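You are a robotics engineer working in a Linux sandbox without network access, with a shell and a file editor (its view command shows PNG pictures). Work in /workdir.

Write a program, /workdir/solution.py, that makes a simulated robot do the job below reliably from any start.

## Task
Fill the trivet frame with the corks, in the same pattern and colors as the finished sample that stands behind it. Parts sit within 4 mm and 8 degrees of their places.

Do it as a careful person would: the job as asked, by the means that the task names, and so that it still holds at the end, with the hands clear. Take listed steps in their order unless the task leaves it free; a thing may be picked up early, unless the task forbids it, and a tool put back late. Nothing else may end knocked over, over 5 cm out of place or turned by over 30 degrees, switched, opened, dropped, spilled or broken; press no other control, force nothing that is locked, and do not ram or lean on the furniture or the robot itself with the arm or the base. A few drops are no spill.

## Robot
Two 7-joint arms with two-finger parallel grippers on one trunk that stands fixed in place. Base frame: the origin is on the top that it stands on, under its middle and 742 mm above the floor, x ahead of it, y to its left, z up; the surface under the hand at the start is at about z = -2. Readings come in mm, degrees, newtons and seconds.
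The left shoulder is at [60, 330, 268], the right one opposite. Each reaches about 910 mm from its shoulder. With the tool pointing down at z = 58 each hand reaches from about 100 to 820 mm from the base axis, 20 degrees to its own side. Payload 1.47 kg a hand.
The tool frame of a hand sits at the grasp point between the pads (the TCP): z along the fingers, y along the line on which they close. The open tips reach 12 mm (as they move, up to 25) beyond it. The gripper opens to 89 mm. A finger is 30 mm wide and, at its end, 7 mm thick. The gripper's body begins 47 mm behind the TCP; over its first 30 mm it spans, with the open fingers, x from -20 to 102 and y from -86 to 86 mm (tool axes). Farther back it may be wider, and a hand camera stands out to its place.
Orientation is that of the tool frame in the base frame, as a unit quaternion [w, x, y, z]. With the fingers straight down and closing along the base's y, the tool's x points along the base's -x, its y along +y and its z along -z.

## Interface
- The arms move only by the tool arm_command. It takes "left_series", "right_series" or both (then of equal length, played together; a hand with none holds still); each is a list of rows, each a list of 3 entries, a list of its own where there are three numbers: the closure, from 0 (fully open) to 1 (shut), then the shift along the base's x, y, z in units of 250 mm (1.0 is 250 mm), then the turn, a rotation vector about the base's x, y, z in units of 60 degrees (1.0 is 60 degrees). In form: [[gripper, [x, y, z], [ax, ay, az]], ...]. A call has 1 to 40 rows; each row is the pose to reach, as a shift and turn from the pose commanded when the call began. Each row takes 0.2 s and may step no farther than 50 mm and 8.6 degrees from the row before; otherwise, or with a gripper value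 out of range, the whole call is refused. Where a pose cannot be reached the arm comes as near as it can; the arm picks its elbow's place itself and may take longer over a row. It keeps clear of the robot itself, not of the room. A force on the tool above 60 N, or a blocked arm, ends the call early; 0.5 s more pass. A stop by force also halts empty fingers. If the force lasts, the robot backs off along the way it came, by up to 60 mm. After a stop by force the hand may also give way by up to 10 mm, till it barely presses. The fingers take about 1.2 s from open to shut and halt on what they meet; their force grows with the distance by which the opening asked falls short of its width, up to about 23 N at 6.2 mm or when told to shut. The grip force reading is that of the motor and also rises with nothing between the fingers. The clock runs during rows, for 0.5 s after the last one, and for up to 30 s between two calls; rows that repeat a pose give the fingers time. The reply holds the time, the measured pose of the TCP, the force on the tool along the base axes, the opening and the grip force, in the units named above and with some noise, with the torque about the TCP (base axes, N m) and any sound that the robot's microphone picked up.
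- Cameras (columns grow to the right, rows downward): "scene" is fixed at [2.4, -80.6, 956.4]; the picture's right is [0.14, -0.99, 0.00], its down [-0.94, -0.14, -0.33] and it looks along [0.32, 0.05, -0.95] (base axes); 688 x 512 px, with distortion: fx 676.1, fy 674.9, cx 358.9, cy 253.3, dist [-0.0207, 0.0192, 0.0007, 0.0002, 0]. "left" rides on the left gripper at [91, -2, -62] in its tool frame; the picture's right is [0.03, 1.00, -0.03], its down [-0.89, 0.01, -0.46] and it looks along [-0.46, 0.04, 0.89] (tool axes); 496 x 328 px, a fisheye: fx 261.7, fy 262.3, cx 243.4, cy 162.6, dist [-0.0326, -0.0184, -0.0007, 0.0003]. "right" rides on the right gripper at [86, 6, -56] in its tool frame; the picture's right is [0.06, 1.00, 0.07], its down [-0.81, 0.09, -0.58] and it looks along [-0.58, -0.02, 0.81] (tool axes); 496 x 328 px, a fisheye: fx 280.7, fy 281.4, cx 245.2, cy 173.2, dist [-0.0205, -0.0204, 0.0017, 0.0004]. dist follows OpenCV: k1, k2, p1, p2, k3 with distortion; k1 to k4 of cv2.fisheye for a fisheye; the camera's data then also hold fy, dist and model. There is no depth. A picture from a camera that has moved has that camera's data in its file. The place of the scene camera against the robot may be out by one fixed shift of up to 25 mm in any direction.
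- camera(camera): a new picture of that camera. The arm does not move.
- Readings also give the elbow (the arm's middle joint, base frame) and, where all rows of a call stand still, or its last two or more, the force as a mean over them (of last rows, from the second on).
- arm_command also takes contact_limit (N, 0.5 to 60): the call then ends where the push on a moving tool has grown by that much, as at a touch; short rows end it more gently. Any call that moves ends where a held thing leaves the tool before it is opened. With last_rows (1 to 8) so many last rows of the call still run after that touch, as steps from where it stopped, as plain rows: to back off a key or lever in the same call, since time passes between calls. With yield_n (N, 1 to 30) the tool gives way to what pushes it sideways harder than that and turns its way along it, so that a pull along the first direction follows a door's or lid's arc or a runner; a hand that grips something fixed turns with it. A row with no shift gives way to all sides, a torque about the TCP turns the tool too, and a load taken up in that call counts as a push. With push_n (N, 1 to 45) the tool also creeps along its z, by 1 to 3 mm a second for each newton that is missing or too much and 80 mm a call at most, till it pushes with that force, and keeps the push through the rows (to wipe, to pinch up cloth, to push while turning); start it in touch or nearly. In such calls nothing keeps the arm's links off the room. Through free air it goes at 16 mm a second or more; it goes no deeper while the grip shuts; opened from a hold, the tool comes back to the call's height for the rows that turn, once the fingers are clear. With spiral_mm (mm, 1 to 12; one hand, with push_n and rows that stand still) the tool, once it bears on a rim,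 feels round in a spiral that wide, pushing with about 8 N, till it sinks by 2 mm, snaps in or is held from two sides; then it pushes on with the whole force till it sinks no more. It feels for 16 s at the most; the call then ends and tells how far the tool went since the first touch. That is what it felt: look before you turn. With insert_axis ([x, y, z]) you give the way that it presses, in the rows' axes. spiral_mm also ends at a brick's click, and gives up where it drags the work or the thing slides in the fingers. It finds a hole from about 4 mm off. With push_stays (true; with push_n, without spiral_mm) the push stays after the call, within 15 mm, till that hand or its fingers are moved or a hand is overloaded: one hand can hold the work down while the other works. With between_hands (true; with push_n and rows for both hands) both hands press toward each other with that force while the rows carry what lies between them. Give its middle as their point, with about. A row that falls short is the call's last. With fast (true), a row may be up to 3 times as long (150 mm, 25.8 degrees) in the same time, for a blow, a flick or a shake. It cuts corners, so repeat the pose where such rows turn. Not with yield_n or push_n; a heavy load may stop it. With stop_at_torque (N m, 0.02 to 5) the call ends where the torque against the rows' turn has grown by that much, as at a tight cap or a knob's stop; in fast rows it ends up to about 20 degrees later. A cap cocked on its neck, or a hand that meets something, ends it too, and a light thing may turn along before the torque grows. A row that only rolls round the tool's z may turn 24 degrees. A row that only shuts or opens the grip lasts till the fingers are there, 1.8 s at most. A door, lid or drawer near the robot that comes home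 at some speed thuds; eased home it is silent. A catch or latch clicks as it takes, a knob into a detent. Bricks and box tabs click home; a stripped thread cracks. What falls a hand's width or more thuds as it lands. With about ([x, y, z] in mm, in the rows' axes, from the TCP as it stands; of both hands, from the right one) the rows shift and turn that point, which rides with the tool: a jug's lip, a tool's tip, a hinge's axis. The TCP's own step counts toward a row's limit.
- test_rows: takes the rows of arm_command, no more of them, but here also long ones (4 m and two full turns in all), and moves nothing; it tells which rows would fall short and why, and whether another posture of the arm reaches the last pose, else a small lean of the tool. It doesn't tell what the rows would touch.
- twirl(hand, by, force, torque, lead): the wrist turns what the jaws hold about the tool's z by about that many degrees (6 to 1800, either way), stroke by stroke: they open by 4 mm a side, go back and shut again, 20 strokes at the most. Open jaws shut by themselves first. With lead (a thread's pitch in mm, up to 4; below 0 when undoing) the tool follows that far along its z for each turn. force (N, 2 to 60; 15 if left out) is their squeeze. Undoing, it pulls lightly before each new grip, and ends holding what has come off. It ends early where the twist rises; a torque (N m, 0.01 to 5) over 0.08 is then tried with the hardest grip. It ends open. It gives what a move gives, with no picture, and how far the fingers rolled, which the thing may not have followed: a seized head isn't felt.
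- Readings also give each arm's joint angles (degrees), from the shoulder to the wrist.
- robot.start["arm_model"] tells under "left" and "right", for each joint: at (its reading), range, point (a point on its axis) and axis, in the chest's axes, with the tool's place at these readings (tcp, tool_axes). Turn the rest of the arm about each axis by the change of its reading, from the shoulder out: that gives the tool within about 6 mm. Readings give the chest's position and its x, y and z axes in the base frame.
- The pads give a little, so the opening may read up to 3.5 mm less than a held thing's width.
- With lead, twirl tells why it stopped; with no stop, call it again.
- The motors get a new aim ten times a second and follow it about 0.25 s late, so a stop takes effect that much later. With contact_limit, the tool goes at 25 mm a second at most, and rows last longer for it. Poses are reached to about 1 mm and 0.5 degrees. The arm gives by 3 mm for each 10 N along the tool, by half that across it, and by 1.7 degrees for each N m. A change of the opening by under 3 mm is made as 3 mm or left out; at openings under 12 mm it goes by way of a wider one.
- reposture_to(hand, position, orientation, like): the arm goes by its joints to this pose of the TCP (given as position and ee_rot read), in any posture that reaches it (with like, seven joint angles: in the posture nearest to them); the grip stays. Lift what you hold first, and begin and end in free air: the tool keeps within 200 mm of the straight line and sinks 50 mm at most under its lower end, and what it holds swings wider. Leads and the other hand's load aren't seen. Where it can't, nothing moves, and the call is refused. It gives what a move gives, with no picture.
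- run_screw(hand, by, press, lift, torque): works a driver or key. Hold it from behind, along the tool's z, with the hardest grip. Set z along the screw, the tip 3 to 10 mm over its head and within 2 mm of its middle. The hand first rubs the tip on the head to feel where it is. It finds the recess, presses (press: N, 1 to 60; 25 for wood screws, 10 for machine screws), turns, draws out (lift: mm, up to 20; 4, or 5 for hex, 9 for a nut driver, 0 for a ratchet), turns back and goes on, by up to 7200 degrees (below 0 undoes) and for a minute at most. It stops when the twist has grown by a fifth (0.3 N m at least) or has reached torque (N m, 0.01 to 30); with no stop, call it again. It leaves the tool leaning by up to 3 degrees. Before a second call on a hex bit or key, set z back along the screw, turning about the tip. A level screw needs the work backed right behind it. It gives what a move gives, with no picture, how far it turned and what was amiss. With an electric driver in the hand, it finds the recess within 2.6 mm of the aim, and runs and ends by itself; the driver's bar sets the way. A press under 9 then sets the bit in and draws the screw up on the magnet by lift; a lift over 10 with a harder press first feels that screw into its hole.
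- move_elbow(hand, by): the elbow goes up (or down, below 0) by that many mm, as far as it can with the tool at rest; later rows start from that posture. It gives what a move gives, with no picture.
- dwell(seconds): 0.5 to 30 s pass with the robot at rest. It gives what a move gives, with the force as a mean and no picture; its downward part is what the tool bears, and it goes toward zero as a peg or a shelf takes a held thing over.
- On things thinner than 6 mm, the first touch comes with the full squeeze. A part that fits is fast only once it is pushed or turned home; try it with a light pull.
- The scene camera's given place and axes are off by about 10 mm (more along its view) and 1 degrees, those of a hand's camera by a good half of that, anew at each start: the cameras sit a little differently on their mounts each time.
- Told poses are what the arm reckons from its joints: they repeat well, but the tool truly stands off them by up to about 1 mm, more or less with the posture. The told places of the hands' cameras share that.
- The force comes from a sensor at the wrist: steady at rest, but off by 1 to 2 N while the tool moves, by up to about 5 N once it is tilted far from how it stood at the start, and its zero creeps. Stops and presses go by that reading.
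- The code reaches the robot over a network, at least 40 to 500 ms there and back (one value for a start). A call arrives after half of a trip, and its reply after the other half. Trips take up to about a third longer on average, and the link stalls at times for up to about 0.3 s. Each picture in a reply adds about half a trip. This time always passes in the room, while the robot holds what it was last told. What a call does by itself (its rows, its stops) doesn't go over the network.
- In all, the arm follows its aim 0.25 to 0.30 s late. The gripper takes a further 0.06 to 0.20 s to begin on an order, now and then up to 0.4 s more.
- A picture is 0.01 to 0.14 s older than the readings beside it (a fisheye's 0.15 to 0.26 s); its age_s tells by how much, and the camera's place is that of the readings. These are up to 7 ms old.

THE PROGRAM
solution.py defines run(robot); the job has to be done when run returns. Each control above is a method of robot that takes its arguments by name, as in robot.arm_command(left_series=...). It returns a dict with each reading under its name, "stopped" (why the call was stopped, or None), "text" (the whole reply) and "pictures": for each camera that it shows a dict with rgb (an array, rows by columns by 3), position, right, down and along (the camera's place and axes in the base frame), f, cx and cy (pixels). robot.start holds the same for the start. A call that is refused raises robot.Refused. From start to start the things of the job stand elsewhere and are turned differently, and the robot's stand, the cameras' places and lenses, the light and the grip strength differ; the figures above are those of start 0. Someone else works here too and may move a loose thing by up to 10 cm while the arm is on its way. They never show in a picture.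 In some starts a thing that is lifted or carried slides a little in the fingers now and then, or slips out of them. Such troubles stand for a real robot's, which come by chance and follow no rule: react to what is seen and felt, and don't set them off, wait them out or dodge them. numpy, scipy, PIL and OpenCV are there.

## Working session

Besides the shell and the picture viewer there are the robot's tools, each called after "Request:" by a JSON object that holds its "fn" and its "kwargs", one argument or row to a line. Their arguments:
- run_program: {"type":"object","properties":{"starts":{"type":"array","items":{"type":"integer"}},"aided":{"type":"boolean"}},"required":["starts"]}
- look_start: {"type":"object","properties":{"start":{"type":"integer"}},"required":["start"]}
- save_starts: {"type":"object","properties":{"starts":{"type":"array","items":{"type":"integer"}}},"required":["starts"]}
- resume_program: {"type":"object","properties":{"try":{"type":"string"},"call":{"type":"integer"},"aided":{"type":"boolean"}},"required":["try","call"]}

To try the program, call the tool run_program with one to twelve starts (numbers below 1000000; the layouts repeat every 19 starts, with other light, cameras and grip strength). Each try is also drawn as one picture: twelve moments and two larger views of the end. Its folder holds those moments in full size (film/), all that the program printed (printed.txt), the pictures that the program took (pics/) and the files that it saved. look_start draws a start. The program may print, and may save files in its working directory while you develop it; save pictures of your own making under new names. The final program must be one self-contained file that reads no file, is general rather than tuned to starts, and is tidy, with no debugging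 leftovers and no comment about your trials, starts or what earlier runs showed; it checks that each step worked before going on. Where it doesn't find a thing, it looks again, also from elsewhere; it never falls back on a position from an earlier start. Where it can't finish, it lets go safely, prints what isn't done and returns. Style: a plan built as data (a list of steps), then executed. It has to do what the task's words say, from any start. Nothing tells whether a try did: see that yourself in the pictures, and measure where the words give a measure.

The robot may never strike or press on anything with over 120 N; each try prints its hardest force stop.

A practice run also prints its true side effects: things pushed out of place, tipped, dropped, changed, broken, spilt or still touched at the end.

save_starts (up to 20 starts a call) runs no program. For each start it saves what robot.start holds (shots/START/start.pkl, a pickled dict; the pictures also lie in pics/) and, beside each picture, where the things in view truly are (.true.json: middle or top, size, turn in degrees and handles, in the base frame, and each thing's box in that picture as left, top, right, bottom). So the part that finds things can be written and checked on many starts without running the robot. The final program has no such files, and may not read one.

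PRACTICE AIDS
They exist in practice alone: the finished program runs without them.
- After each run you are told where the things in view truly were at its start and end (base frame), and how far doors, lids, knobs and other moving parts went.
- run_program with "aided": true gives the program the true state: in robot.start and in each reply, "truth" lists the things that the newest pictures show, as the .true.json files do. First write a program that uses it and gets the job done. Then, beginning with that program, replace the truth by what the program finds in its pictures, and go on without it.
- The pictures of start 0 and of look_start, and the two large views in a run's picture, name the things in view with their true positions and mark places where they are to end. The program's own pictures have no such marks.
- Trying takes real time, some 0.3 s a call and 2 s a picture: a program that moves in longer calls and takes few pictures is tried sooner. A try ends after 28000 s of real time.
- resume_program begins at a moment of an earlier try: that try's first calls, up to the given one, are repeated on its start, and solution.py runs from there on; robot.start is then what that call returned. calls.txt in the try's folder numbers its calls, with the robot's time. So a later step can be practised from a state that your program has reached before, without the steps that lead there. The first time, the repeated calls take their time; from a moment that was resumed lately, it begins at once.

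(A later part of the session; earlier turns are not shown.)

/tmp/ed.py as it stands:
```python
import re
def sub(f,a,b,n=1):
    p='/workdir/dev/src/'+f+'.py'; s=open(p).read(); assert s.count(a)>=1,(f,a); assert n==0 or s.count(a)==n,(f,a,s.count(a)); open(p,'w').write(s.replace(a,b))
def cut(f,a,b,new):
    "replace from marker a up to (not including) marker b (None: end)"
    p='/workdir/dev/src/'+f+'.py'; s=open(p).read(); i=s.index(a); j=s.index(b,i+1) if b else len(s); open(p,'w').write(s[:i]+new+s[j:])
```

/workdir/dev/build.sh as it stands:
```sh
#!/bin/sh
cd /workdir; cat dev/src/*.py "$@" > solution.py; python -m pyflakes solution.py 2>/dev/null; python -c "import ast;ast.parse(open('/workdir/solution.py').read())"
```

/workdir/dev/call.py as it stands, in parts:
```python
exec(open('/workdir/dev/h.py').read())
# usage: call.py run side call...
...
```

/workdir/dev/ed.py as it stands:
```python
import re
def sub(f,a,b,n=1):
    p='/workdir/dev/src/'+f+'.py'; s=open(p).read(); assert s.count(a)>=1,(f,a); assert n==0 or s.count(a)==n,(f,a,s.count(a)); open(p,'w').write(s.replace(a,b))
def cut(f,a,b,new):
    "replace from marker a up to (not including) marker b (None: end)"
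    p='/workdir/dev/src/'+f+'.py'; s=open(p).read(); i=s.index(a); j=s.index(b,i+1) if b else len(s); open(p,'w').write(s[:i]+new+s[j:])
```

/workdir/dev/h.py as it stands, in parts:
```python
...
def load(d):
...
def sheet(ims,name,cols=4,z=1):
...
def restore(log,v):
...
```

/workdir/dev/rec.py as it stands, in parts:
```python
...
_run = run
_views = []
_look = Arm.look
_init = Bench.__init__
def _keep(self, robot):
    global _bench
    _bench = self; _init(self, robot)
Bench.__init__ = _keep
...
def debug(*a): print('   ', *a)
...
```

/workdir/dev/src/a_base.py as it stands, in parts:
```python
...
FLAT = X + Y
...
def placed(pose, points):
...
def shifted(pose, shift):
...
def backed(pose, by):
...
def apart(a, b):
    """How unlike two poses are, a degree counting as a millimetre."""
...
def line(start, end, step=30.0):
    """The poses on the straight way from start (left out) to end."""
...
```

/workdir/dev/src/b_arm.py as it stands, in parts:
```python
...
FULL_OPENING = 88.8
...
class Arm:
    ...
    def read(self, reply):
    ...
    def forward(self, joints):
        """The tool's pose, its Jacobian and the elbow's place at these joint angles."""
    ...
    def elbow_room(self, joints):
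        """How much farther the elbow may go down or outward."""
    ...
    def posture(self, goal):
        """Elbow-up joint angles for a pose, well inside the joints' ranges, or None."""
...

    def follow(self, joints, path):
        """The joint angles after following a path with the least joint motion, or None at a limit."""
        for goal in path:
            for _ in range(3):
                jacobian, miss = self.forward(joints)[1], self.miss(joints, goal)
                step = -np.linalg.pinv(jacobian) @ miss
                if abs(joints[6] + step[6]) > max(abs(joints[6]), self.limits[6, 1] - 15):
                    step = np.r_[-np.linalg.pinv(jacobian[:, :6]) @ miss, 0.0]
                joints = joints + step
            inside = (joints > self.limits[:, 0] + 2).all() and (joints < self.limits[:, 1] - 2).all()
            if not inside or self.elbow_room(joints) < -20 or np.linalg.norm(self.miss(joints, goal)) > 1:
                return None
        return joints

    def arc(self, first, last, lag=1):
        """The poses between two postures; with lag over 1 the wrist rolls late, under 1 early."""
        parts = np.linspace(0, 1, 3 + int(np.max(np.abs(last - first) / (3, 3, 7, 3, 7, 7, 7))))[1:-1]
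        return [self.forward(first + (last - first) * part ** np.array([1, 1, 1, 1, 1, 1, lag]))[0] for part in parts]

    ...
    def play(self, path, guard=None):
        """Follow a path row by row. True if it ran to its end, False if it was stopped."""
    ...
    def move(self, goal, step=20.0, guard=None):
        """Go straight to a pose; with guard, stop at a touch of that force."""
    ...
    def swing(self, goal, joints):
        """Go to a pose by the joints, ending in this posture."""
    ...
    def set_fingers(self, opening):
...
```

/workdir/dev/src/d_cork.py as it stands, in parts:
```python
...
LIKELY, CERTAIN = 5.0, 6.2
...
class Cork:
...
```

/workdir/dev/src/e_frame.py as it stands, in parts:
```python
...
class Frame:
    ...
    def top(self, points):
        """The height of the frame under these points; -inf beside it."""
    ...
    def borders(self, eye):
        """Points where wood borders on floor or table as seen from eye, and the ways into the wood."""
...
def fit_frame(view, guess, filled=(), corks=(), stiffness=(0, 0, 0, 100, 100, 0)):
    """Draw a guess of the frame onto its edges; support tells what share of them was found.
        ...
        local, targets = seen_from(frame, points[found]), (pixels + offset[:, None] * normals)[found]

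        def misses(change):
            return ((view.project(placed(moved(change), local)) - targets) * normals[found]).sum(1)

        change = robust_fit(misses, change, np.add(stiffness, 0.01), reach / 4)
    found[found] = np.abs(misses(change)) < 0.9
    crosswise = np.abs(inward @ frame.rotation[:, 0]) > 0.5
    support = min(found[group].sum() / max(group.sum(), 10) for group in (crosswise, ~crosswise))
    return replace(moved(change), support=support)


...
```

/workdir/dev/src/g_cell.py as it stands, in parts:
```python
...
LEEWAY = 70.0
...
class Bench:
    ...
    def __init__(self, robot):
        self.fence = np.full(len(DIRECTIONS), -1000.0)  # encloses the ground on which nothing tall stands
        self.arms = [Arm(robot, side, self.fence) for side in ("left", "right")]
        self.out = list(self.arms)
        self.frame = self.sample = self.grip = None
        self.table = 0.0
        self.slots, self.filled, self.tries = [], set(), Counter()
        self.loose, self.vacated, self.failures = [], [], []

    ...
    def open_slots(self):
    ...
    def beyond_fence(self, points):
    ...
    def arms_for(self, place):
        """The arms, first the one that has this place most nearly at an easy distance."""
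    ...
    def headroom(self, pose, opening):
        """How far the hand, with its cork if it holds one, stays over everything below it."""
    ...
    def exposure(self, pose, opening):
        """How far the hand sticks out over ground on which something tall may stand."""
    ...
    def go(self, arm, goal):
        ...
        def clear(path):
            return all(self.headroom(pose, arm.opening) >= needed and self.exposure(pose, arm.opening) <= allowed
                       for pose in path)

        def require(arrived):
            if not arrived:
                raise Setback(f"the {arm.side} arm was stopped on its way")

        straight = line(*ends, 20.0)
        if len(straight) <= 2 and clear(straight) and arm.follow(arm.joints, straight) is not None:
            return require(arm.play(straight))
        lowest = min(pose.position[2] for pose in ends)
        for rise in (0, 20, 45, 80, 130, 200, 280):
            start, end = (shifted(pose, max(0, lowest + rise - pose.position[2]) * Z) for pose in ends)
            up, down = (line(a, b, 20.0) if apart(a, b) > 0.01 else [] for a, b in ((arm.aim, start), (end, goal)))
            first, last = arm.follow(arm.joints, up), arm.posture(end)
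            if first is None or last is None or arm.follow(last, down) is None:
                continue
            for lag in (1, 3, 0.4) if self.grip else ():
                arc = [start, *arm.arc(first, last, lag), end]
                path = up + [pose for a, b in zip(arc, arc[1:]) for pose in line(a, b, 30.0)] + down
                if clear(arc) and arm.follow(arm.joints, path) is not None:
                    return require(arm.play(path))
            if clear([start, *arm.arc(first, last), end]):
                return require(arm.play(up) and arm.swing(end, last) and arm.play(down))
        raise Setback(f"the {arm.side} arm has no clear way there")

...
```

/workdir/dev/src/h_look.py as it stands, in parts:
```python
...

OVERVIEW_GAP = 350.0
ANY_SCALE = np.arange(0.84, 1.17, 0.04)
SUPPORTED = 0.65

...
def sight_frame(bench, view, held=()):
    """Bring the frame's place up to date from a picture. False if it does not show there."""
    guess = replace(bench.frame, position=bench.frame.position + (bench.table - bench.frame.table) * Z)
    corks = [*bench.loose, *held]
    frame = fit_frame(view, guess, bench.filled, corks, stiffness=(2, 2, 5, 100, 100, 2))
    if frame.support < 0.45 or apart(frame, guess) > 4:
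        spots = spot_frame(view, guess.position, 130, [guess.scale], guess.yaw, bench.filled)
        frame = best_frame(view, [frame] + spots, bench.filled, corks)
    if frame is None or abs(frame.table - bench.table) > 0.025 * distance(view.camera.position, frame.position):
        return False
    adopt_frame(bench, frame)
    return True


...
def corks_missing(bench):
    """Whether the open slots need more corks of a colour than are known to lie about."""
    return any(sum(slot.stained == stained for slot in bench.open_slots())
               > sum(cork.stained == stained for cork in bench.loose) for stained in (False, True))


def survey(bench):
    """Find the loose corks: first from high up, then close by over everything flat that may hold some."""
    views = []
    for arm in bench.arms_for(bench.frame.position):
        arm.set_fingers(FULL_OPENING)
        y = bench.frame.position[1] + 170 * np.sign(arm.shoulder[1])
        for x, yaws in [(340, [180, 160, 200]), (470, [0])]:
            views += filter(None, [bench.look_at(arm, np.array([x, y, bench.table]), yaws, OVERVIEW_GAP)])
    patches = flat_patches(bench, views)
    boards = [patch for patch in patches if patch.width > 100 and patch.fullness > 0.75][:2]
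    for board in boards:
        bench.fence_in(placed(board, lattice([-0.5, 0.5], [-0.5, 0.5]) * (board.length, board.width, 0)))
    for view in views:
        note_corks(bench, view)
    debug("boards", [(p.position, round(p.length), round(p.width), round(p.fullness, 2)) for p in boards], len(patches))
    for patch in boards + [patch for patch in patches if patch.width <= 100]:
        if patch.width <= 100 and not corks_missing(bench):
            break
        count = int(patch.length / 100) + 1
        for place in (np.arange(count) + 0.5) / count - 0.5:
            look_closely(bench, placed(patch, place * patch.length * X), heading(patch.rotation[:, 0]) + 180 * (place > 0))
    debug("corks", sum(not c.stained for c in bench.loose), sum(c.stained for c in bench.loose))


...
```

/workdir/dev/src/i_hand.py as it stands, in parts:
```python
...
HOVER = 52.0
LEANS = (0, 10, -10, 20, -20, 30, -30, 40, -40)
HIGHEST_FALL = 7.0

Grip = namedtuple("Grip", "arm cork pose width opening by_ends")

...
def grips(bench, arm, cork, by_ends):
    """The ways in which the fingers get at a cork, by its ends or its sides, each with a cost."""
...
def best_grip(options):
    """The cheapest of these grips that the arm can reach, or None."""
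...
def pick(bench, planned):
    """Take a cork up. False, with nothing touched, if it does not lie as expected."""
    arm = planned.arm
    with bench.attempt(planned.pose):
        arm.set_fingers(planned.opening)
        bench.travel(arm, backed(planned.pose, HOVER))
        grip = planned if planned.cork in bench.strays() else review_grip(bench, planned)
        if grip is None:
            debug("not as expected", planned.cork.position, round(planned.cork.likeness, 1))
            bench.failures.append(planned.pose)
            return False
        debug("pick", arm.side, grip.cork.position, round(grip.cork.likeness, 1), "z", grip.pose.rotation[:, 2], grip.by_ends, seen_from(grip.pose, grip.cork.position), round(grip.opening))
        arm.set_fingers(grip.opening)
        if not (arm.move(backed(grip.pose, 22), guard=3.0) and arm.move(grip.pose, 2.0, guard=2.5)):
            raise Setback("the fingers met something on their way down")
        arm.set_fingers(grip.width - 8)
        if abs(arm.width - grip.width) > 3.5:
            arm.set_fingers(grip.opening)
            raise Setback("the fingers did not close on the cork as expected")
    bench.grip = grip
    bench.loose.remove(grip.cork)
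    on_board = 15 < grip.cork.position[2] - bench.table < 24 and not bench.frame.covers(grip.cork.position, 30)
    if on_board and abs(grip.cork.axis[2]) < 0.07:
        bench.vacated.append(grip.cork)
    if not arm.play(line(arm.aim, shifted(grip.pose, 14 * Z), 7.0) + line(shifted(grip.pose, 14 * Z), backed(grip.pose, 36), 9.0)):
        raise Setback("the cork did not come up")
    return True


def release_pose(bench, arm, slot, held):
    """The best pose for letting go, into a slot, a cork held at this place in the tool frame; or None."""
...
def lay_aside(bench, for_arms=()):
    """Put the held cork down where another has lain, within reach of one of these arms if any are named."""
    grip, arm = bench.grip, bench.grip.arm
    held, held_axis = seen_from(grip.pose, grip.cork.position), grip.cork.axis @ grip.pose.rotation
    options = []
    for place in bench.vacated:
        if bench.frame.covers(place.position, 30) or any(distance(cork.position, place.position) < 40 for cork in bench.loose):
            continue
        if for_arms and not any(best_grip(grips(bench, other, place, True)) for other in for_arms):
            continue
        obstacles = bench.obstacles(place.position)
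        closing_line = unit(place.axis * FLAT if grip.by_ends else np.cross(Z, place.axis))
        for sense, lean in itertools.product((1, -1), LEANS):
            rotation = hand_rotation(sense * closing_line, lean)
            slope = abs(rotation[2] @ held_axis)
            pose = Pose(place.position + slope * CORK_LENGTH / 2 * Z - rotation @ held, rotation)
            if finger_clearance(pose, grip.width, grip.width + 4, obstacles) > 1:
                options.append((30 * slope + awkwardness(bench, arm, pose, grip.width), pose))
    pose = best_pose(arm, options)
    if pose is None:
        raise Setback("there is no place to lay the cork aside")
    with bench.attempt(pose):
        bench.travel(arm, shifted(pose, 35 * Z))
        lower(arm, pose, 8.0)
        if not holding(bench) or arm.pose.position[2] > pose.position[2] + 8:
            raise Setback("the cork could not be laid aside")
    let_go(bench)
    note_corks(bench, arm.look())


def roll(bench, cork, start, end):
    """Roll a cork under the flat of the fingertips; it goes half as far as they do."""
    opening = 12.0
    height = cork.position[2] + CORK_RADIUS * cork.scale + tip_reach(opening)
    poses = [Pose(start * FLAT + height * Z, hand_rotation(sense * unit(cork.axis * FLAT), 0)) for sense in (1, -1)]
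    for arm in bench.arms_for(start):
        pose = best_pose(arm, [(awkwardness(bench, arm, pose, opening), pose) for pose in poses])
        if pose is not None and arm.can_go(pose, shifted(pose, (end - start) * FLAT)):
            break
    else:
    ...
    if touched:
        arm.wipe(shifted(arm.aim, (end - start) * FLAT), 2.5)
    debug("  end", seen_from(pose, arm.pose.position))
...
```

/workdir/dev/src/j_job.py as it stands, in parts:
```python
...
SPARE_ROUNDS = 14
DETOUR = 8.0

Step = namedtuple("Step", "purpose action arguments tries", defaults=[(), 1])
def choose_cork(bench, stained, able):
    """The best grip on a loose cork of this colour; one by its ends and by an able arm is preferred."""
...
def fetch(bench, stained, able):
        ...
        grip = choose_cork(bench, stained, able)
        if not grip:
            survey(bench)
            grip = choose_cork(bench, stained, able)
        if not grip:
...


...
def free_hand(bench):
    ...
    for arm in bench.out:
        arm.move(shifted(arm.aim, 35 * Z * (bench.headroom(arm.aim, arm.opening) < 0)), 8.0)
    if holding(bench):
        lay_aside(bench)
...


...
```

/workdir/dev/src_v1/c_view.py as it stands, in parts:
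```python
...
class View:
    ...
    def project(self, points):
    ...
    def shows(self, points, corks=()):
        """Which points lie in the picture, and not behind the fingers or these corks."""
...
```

View /workdir/runs/014_start73/film.png

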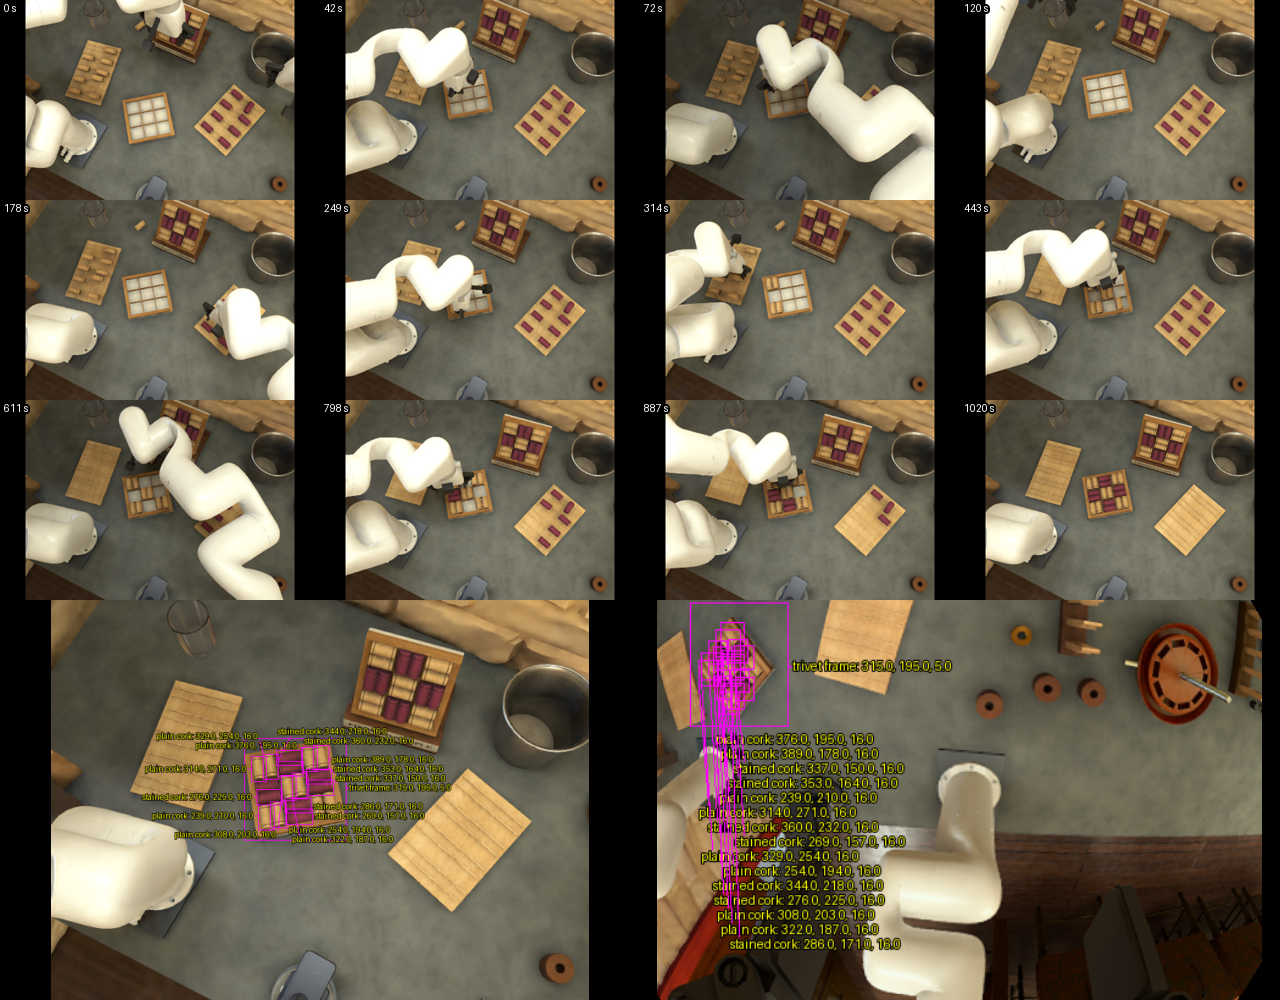

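```bash
cd /workdir && for n in $(seq 0 18); do python - <<EOF
import json,glob
out={}
for f in glob.glob('shots/$n/pics/*.true.json'):
    d=json.load(open(f))
    T=d if isinstance(d,list) else d.get('things',d)
    for t in T:
        if 'cork' not in t['name']: out[t['name']]={k:v for k,v in t.items() if k not in('name','box')}
print($n,out)
EOF
done
```

```text
0 {'trivet frame': {'centre': [339.0, 68.0, 10.0], 'size': [164.0, 164.0, 24.0], 'yaw': -99.0, 'tilt': 0, 'foot_top_z': [-2.0, 22.0]}}
1 {'trivet frame': {'centre': [351.0, 196.0, 5.0], 'size': [166.0, 166.0, 24.0], 'yaw': -77.0, 'tilt': 0, 'foot_top_z': [-7.0, 17.0]}}
2 {'trivet frame': {'centre': [331.0, 94.0, 2.0], 'size': [165.0, 165.0, 24.0], 'yaw': -50.0, 'tilt': 0, 'foot_top_z': [-9.0, 14.0]}}
3 {'trivet frame': {'centre': [282.0, -29.0, 11.0], 'size': [171.0, 171.0, 25.0], 'yaw': 119.0, 'tilt': 0, 'foot_top_z': [-2.0, 23.0]}}
4 {'trivet frame': {'centre': [282.0, 225.0, 4.0], 'size': [173.0, 173.0, 25.0], 'yaw': -74.0, 'tilt': 0, 'foot_top_z': [-9.0, 16.0]}}
5 {'trivet frame': {'centre': [263.0, 133.0, 7.0], 'size': [168.0, 168.0, 24.0], 'yaw': -105.0, 'tilt': 0, 'foot_top_z': [-5.0, 19.0]}}
6 {'trivet frame': {'centre': [244.0, 3.0, 5.0], 'size': [165.0, 165.0, 24.0], 'yaw': -112.0, 'tilt': 0, 'foot_top_z': [-7.0, 17.0]}}
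7 {'trivet frame': {'centre': [287.0, 94.0, 9.0], 'size': [172.0, 172.0, 25.0], 'yaw': 166.0, 'tilt': 0, 'foot_top_z': [-4.0, 21.0]}}
8 {'trivet frame': {'centre': [274.0, 149.0, 7.0], 'size': [156.0, 156.0, 23.0], 'yaw': -110.0, 'tilt': 0, 'foot_top_z': [-4.0, 19.0]}}
9 {'trivet frame': {'centre': [290.0, 115.0, 6.0], 'size': [158.0, 158.0, 23.0], 'yaw': -46.0, 'tilt': 0, 'foot_top_z': [-5.0, 18.0]}}
10 {'trivet frame': {'centre': [312.0, 114.0, 6.0], 'size': [170.0, 170.0, 25.0], 'yaw': -96.0, 'tilt': 0, 'foot_top_z': [-7.0, 18.0]}}
11 {'trivet frame': {'centre': [327.0, -58.0, 7.0], 'size': [163.0, 163.0, 24.0], 'yaw': -80.0, 'tilt': 0, 'foot_top_z': [-4.0, 19.0]}}
12 {'trivet frame': {'centre': [312.0, 150.0, 9.0], 'size': [169.0, 169.0, 25.0], 'yaw': -67.0, 'tilt': 0, 'foot_top_z': [-3.0, 21.0]}}
13 {'trivet frame': {'centre': [253.0, 55.0, 3.0], 'size': [165.0, 165.0, 24.0], 'yaw': -100.0, 'tilt': 0, 'foot_top_z': [-9.0, 15.0]}}
14 {'trivet frame': {'centre': [299.0, 56.0, 2.0], 'size': [167.0, 167.0, 24.0], 'yaw': -63.0, 'tilt': 0, 'foot_top_z': [-10.0, 14.0]}}
15 {'trivet frame': {'centre': [316.0, -84.0, 5.0], 'size': [167.0, 167.0, 24.0], 'yaw': -96.0, 'tilt': 0, 'foot_top_z': [-7.0, 17.0]}}
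16 {'trivet frame': {'centre': [237.0, 147.0, 5.0], 'size': [165.0, 165.0, 24.0], 'yaw': -140.0, 'tilt': 0, 'foot_top_z': [-7.0, 17.0]}}
17 {'trivet frame': {'centre': [279.0, 251.0, 8.0], 'size': [176.0, 176.0, 26.0], 'yaw': -75.0, 'tilt': 0, 'foot_top_z': [-5.0, 21.0]}}
18 {'trivet frame': {'centre': [267.0, 220.0, 6.0], 'size': [174.0, 174.0, 25.0], 'yaw': -79.0, 'tilt': 0, 'foot_top_z': [-7.0, 18.0]}}
```

View /workdir/o.png

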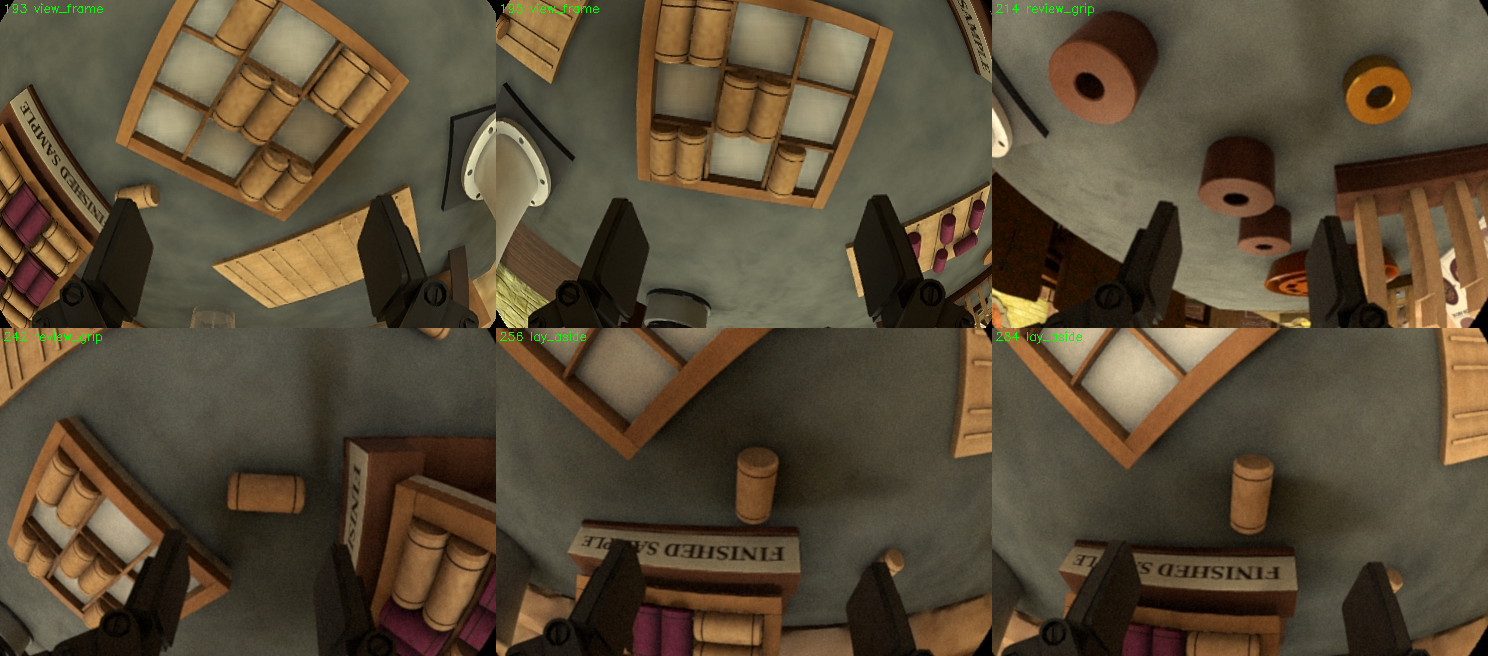

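```bash
cd /workdir && export OMP_NUM_THREADS=1 OPENBLAS_NUM_THREADS=1 && cat > /tmp/a.py <<'EOF'
exec(open('/workdir/dev/h.py').read())
ims=[]
for run,c in (('014_start70',392),('014_start72',338)):
    log,vs=load('runs/'+run); v=[v for v in vs if v.call==c][0]; b=restore(log,v)
    held=Cork(placed(v.tool,27.4*Z),v.tool.rotation[:,1],b.frame.scale)
    guess = replace(b.frame, position=b.frame.position + (b.table - b.frame.table) * Z)
    f=fit_frame(v,guess,b.filled,[*b.loose,held],stiffness=(2,2,5,100,100,2))
    print(run,f.support,f.position-guess.position,f.yaw-guess.yaw,len(b.filled))
    points,inward=f.borders(v.camera.position); beside=points-1.5*inward; rays=v.camera.position-beside
    steps = beside[:, None] + np.arange(1.0, 14.0)[:, None] * (rays / rays[:, 2:])[:, None]
    vis=v.shows(beside,[*map(f.cork_in,b.filled),held])&(f.top(steps)<steps[...,2]).all(1)
    im=cv2.resize(np.clip(v.rgb,0,255).astype(np.uint8),None,fx=1.5,fy=1.5)
    for p in v.project(points[vis]): cv2.circle(im,tuple(np.round((p+.5)*1.5-.5).astype(int)),2,(0,255,0),1)
    print(vis.sum()); ims.append(im)
sheet(ims,'o.png',2)
EOF
python /tmp/a.py; grep -h "  seat" runs/014*/printed.txt | sed 's/.*frame \[[^]]*\] [-0-9.]* \([0-9.]*\) off.*/\1/' | sort -n | head -20 | tr '\n' ' '; grep -v '^$' runs/014_start79/printed.txt | sed -n '/^\[14[0-9]\]/,/^\[17[0-9]\]/p' | cut -c1-200; python dev/call.py 014_start79 left 154 155 156 157 158 159 160
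```

```text
014_start70 0.3 [0.02 0.17 0.28] -0.015420460358708254 17
51
014_start72 0.4 [-0.38  0.12 -0.36] -0.03896010468204292 16
61
0.59 0.6 0.62 0.69 0.7 0.72 0.72 0.72 0.72 0.73 0.74 0.75 0.75 0.75 0.76 0.77 0.77 0.77 0.77 0.78 [142]     pick right [175.4 169.1  18.6] 10.5 z [ 0.  0. -1.] True [ 0.   0.  27.6] 57
[149]     seat ((1, 1), 1) held [-0.2  0.4 28.4] 10.9 frame [360.6  28.1  11.6] 29.0 0.98 off [-7.4 -0.7 29.4] z [-0.2 -0.1 -1. ]
[151]       down True height 1.8 off [0.1 0.3 0.5]
[155]       check [ 1.2 -0.4 -0.1] 2.3 10.5 0.98
[155] fill plain slot A of cell (-1, -1)
[157]   the left arm has no clear way there
[157] free the hand
[158] inspect the frame
[163]     inspect 4 weakest [8.1 7.4 6.3] strays [] 0.92
[163] fill plain slot A of cell (-1, -1)
[166]     pick left [311.  281.6  16.8] 7.6 z [-0.1  0.1 -1. ] True [ 0.  -0.  27.6] 57
[172]     seat ((-1, -1), -1) held [-0.2  0.9 28.4] 9.0 frame [360.3  28.4  11.2] 29.1 0.72 off [ 0.4 -0.3 29.5] z [ 0.  0. -1.]
154 arm_command []  -> [320.6, 330.1, 519.9] [-0.4, -28.3, 0.4, 93.1, -0.1, 115.1, -0.3] [0.2, -0.1, 0.2] 88.7 []
155 camera []  -> None None None None []
156 arm_command (1, array([0., 0., 0.]), array([0., 0., 0.]))  -> [320.6, 330.1, 519.9] [-0.4, -28.3, 0.4, 93.2, -0.1, 115.1, -0.3] [0.2, -0.2, 0.2] 56.8 []
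157 reposture_to [ 320.1 -329.8  520. ]  -> [320.6, 330.0, 519.9] [-0.4, -28.3, 0.4, 93.2, -0.1, 115.1, -0.3] [0.1, -0.1, 0.3] 56.8 []
158 arm_command (1, array([0., 0., 0.]), array([0., 0., 0.]))  -> [320.6, 330.1, 519.9] [-0.4, -28.3, 0.4, 93.2, -0.1, 115.1, -0.3] [0.2, -0.2, 0.1] 56.8 []
159 arm_command (1, array([0., 0., 0.]), array([0., 0., 0.]))  -> [320.6, 330.1, 519.9] [-0.4, -28.3, 0.4, 93.2, -0.1, 115.1, -0.3] [0.1, -0.1, 0.2] 88.7 []
160 reposture_to [360.58  27.99 141.85]  -> [359.9, 27.9, 141.6] [40.0, -1.7, 5.2, 134.1, 0.1, 47.4, 79.7] [0.2, 0.1, 0.5] 88.7 []
```

View /workdir/o.png

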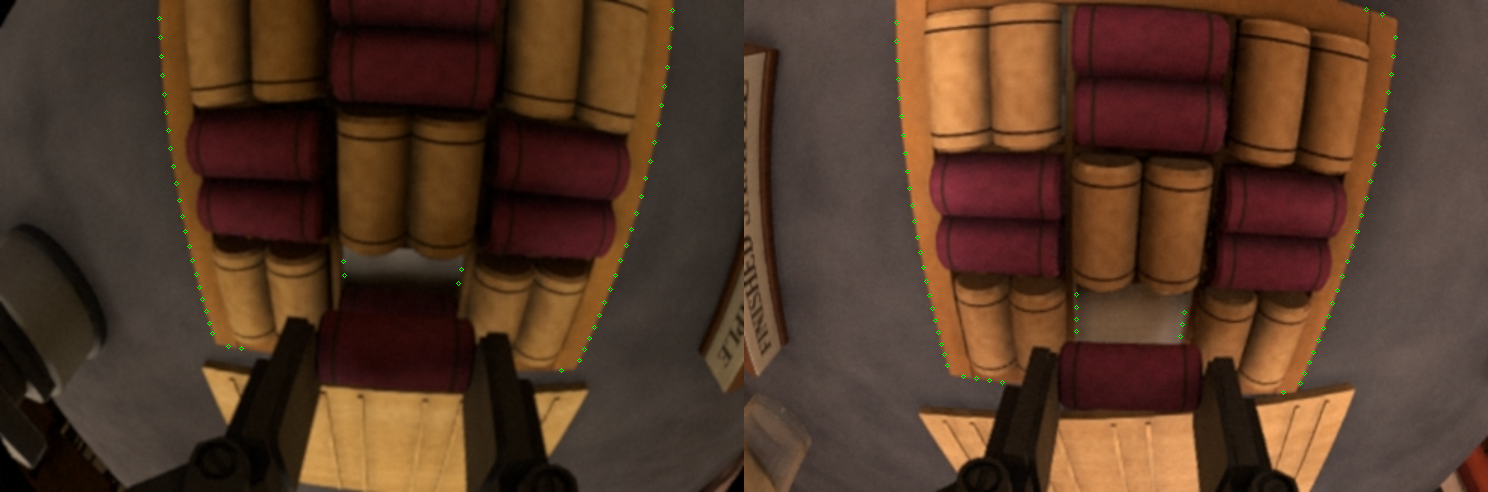

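```bash
cd /workdir && export OMP_NUM_THREADS=1 OPENBLAS_NUM_THREADS=1 && cat > /tmp/a.py <<'EOF'
exec(open('/workdir/dev/h.py').read())
log,vs=load('runs/014_start79'); v=[v for v in vs if v.call==155][0]; b=restore(log,v)
slot=[s for s in b.slots if s.cell==(-1,-1) and s.half==-1][0]
held=27.5*Z
able=[a for a in b.arms if release_pose(b,a,slot,held)]; print([a.side for a in able])
g=choose_cork(b,False,able); print(g.arm.side,g.pose,g.cork)
arm=g.arm; arm.opening=g.opening; goal=backed(g.pose,HOVER)
ends=arm.aim,goal
print([b.headroom(p,arm.opening) for p in ends],[b.exposure(p,arm.opening) for p in ends])
lowest=goal.position[2]
for rise in (0, 20, 45, 80, 130, 200, 280):
    start, end = (shifted(pose, max(0, lowest + rise - pose.position[2]) * Z) for pose in ends)
    up, down = (line(a, c, 20.0) if apart(a, c) > 0.01 else [] for a, c in ((arm.aim, start), (end, goal)))
    first, last = arm.follow(arm.joints, up), arm.posture(end)
    print(rise,last, None if last is None else arm.follow(last,down))
    if last is not None:
        arc=arm.arc(first,last); print(np.array([b.headroom(p,arm.opening) for p in arc]).min(),np.array([b.exposure(p,arm.opening) for p in arc]).max())
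EOF
python /tmp/a.py
```

```text
['left', 'right']
left Pose(position=array([262.14, 277.59,  37.91]), rotation=array([[ 0.94,  0.27, -0.19],
       [ 0.28, -0.96,  0.04],
       [-0.17, -0.09, -0.98]])) Cork(position=array([256.87, 278.61,  10.87]), axis=array([-0.27,  0.96,  0.09]), scale=np.float64(1.0079390795291214), stained=False, likeness=7.279053703357084)
[np.float64(461.9018463081588), np.float64(25.68119100710812)] [0.0, 55.91862080973482]
0 [ 14.18 -28.33  -0.25 166.8    0.56  52.75  29.89] [ 14.18 -28.33  -0.25 166.8    0.56  52.75  29.89]
40.52751653831306 129.524514471891
20 [ 14.16 -31.84  -0.25 165.2    0.51  57.86  29.96] [ 14.19 -28.33  -0.26 166.8    0.55  52.75  29.9 ]
60.53272213572185 118.46361211140078
45 [ 14.15 -35.39  -0.25 162.79   0.46  63.82  30.02] [ 14.2  -28.33  -0.28 166.8    0.54  52.75  29.9 ]
85.90421451664977 108.43439206434783
80 None None
130 None None
200 None None
280 None None
```

```bash
cd /workdir && cp -r dev/src dev/src_v2
cat > /tmp/e.py <<'EOF'
exec(open('/workdir/dev/ed.py').read())
sub('e_frame',"support = min(found[group].sum() / max(group.sum(), 10) for group in (crosswise, ~crosswise))",
 "support = min((found[group].sum() + 4) / (group.sum() + 8) for group in (crosswise, ~crosswise))")
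sub('h_look',"if frame.support < 0.45 or apart(frame, guess) > 4:","if frame.support < 0.47 or apart(frame, guess) > 4:")
sub('h_look',"SUPPORTED = 0.65","SUPPORTED = 0.64")
cut('b_arm',"    def follow(self","    def arc(",'''    def follow(self, joints, path):
        """The joint angles after following a path with the least joint motion, or None at a limit."""
        def room(joints):
            return min(self.elbow_room(joints) + 20, *(4 * (joints - self.limits.T) * [[1], [-1]] - 8).ravel())

        least = min(0.0, room(joints) - 2)
        for goal in path:
            for _ in range(3):
                jacobian, miss = self.forward(joints)[1], self.miss(joints, goal)
                step = -np.linalg.pinv(jacobian) @ miss
                if abs(joints[6] + step[6]) > max(abs(joints[6]), self.limits[6, 1] - 15):
                    step = np.r_[-np.linalg.pinv(jacobian[:, :6]) @ miss, 0.0]
                joints = joints + step
            if room(joints) < least or np.linalg.norm(self.miss(joints, goal)) > 1:
                return None
        return joints

''')
sub('g_cell','''        straight = line(*ends, 20.0)
''','''        guard = 4.0 if self.exposure(goal, arm.opening) > LEEWAY else None
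        straight = line(*ends, 20.0)
''')
sub('g_cell','''            for lag in (1, 3, 0.4) if self.grip else ():''','''            for lag in (1, 3, 0.4) if self.grip else ():''')
sub('g_cell',"arm.swing(end, last) and arm.play(down))","arm.swing(end, last) and arm.play(down, guard))")
EOF
python /tmp/e.py; sed -n '/def go/,/def look_at/p' dev/src/g_cell.py
```

```text
    def go(self, arm, goal):
        """Take the lowest clear way to a pose; a cork is carried at a gentle pace."""
        ends = arm.aim, goal
        needed = min(12.0, *[self.headroom(pose, arm.opening) for pose in ends]) - 3
        allowed = max(LEEWAY, *[self.exposure(pose, arm.opening) for pose in ends]) + 10

        def clear(path):
            return all(self.headroom(pose, arm.opening) >= needed and self.exposure(pose, arm.opening) <= allowed
                       for pose in path)

        def require(arrived):
            if not arrived:
                raise Setback(f"the {arm.side} arm was stopped on its way")

        guard = 4.0 if self.exposure(goal, arm.opening) > LEEWAY else None
        straight = line(*ends, 20.0)
        if len(straight) <= 2 and clear(straight) and arm.follow(arm.joints, straight) is not None:
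            return require(arm.play(straight))
        lowest = min(pose.position[2] for pose in ends)
        for rise in (0, 20, 45, 80, 130, 200, 280):
            start, end = (shifted(pose, max(0, lowest + rise - pose.position[2]) * Z) for pose in ends)
            up, down = (line(a, b, 20.0) if apart(a, b) > 0.01 else [] for a, b in ((arm.aim, start), (end, goal)))
            first, last = arm.follow(arm.joints, up), arm.posture(end)
            if first is None or last is None or arm.follow(last, down) is None:
                continue
            for lag in (1, 3, 0.4) if self.grip else ():
                arc = [start, *arm.arc(first, last, lag), end]
                path = up + [pose for a, b in zip(arc, arc[1:]) for pose in line(a, b, 30.0)] + down
                if clear(arc) and arm.follow(arm.joints, path) is not None:
                    return require(arm.play(path))
            if clear([start, *arm.arc(first, last), end]):
                return require(arm.play(up) and arm.swing(end, last) and arm.play(down, guard))
        raise Setback(f"the {arm.side} arm has no clear way there")

    def look_at(self, arm, target, yaws, gap):
```

```bash
cd /workdir && cat > /tmp/e.py <<'EOF'
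exec(open('/workdir/dev/ed.py').read())
sub('g_cell','''        """Take the lowest clear way to a pose; a cork is carried at a gentle pace."""
''','''        """Take the lowest clear way to a pose; onto unknown ground, come down from above and feel the way."""
''')
sub('g_cell','''        guard = 4.0 if self.exposure(goal, arm.opening) > LEEWAY else None
''','')
sub('g_cell','''        for rise in (0, 20, 45, 80, 130, 200, 280):
''','''        wary = not self.grip and self.exposure(goal, arm.opening) > LEEWAY + 20
        for rise in sorted((0, 20, 45, 80, 130, 200, 280), reverse=wary):
''')
sub('g_cell',"arm.play(down, guard))","arm.play(down, 4.0 * wary))")
sub('g_cell',"        self.table = 0.0\n","        self.table, self.surveys = 0.0, 0\n")
sub('g_cell',"wary = not self.grip and self.exposure(goal, arm.opening) > LEEWAY + 20","wary = not self.grip and self.exposure(goal, arm.opening) > LEEWAY + 20")

sub('h_look','''    """Whether the open slots need more corks of a colour than are known to lie about."""
    return any(sum(slot.stained == stained for slot in bench.open_slots())
               > sum(cork.stained == stained for cork in bench.loose) for stained in (False, True))
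''','''    """Whether the open slots need more corks of a colour than are known for certain to lie about."""
    needed = Counter(slot.stained for slot in bench.open_slots())
    return bool(needed - Counter(cork.stained for cork in bench.loose if cork.likeness >= CERTAIN))
''')
sub('h_look','''    views = []
    for arm in bench.arms_for(bench.frame.position):
        arm.set_fingers(FULL_OPENING)
        y = bench.frame.position[1] + 170 * np.sign(arm.shoulder[1])
        for x, yaws in [(340, [180, 160, 200]), (470, [0])]:
''','''    views, (aside, near, far) = [], VIEWPOINTS[bench.surveys % len(VIEWPOINTS)]
    bench.surveys += 1
    for arm in bench.arms_for(bench.frame.position):
        arm.set_fingers(FULL_OPENING)
        y = bench.frame.position[1] + aside * np.sign(arm.shoulder[1])
        for x, yaws in [(near, [180, 160, 200]), (far, [0])]:
''')
sub('h_look',"OVERVIEW_GAP = 350.0\n","OVERVIEW_GAP = 350.0\nVIEWPOINTS = [(170, 340, 470), (90, 280, 400), (300, 380, 560)]  # beside the frame, nearer x, farther x\n")
sub('h_look','''debug("corks", sum(not c.stained for c in bench.loose), sum(c.stained for c in bench.loose))''',
 '''debug("corks", Counter((c.stained, c.likeness >= CERTAIN) for c in bench.loose))''')

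sub('i_hand',"    if on_board and abs(grip.cork.axis[2]) < 0.07:","    if on_board and grip.by_ends and abs(grip.cork.axis[2]) < 0.07:")
sub('i_hand',"        if for_arms and not any(best_grip(grips(bench, other, place, True)) for other in for_arms):",
"""        regrips = (option for other in for_arms for option in grips(bench, other, place, True) if option[0] < DETOUR - 2)
        if for_arms and not best_grip(regrips):""")
sub('i_hand',"HIGHEST_FALL = 7.0\n","HIGHEST_FALL = 7.0\nDETOUR = 9.0  # the cost of laying a cork aside to take it anew\n")
sub('j_job',"DETOUR = 8.0\n","")
sub('i_hand',"(end - start) * FLAT), 2.5)","(end - start) * FLAT), 3.0)")
sub('j_job','''        if not grip:
            survey(bench)
''','''        if not grip or (grip.cork.likeness < CERTAIN and bench.beyond_fence(grip.cork.position) > 20):
            survey(bench)
''')
sub('j_job','''        arm.move(shifted(arm.aim, 35 * Z * (bench.headroom(arm.aim, arm.opening) < 0)), 8.0)
''','''        if bench.headroom(arm.aim, arm.opening) < 0:
            arm.play(line(arm.aim, backed(arm.aim, 40), 8.0))
''')
EOF
python /tmp/e.py; dev/build.sh dev/rec.py
```

```text
(no output)
```

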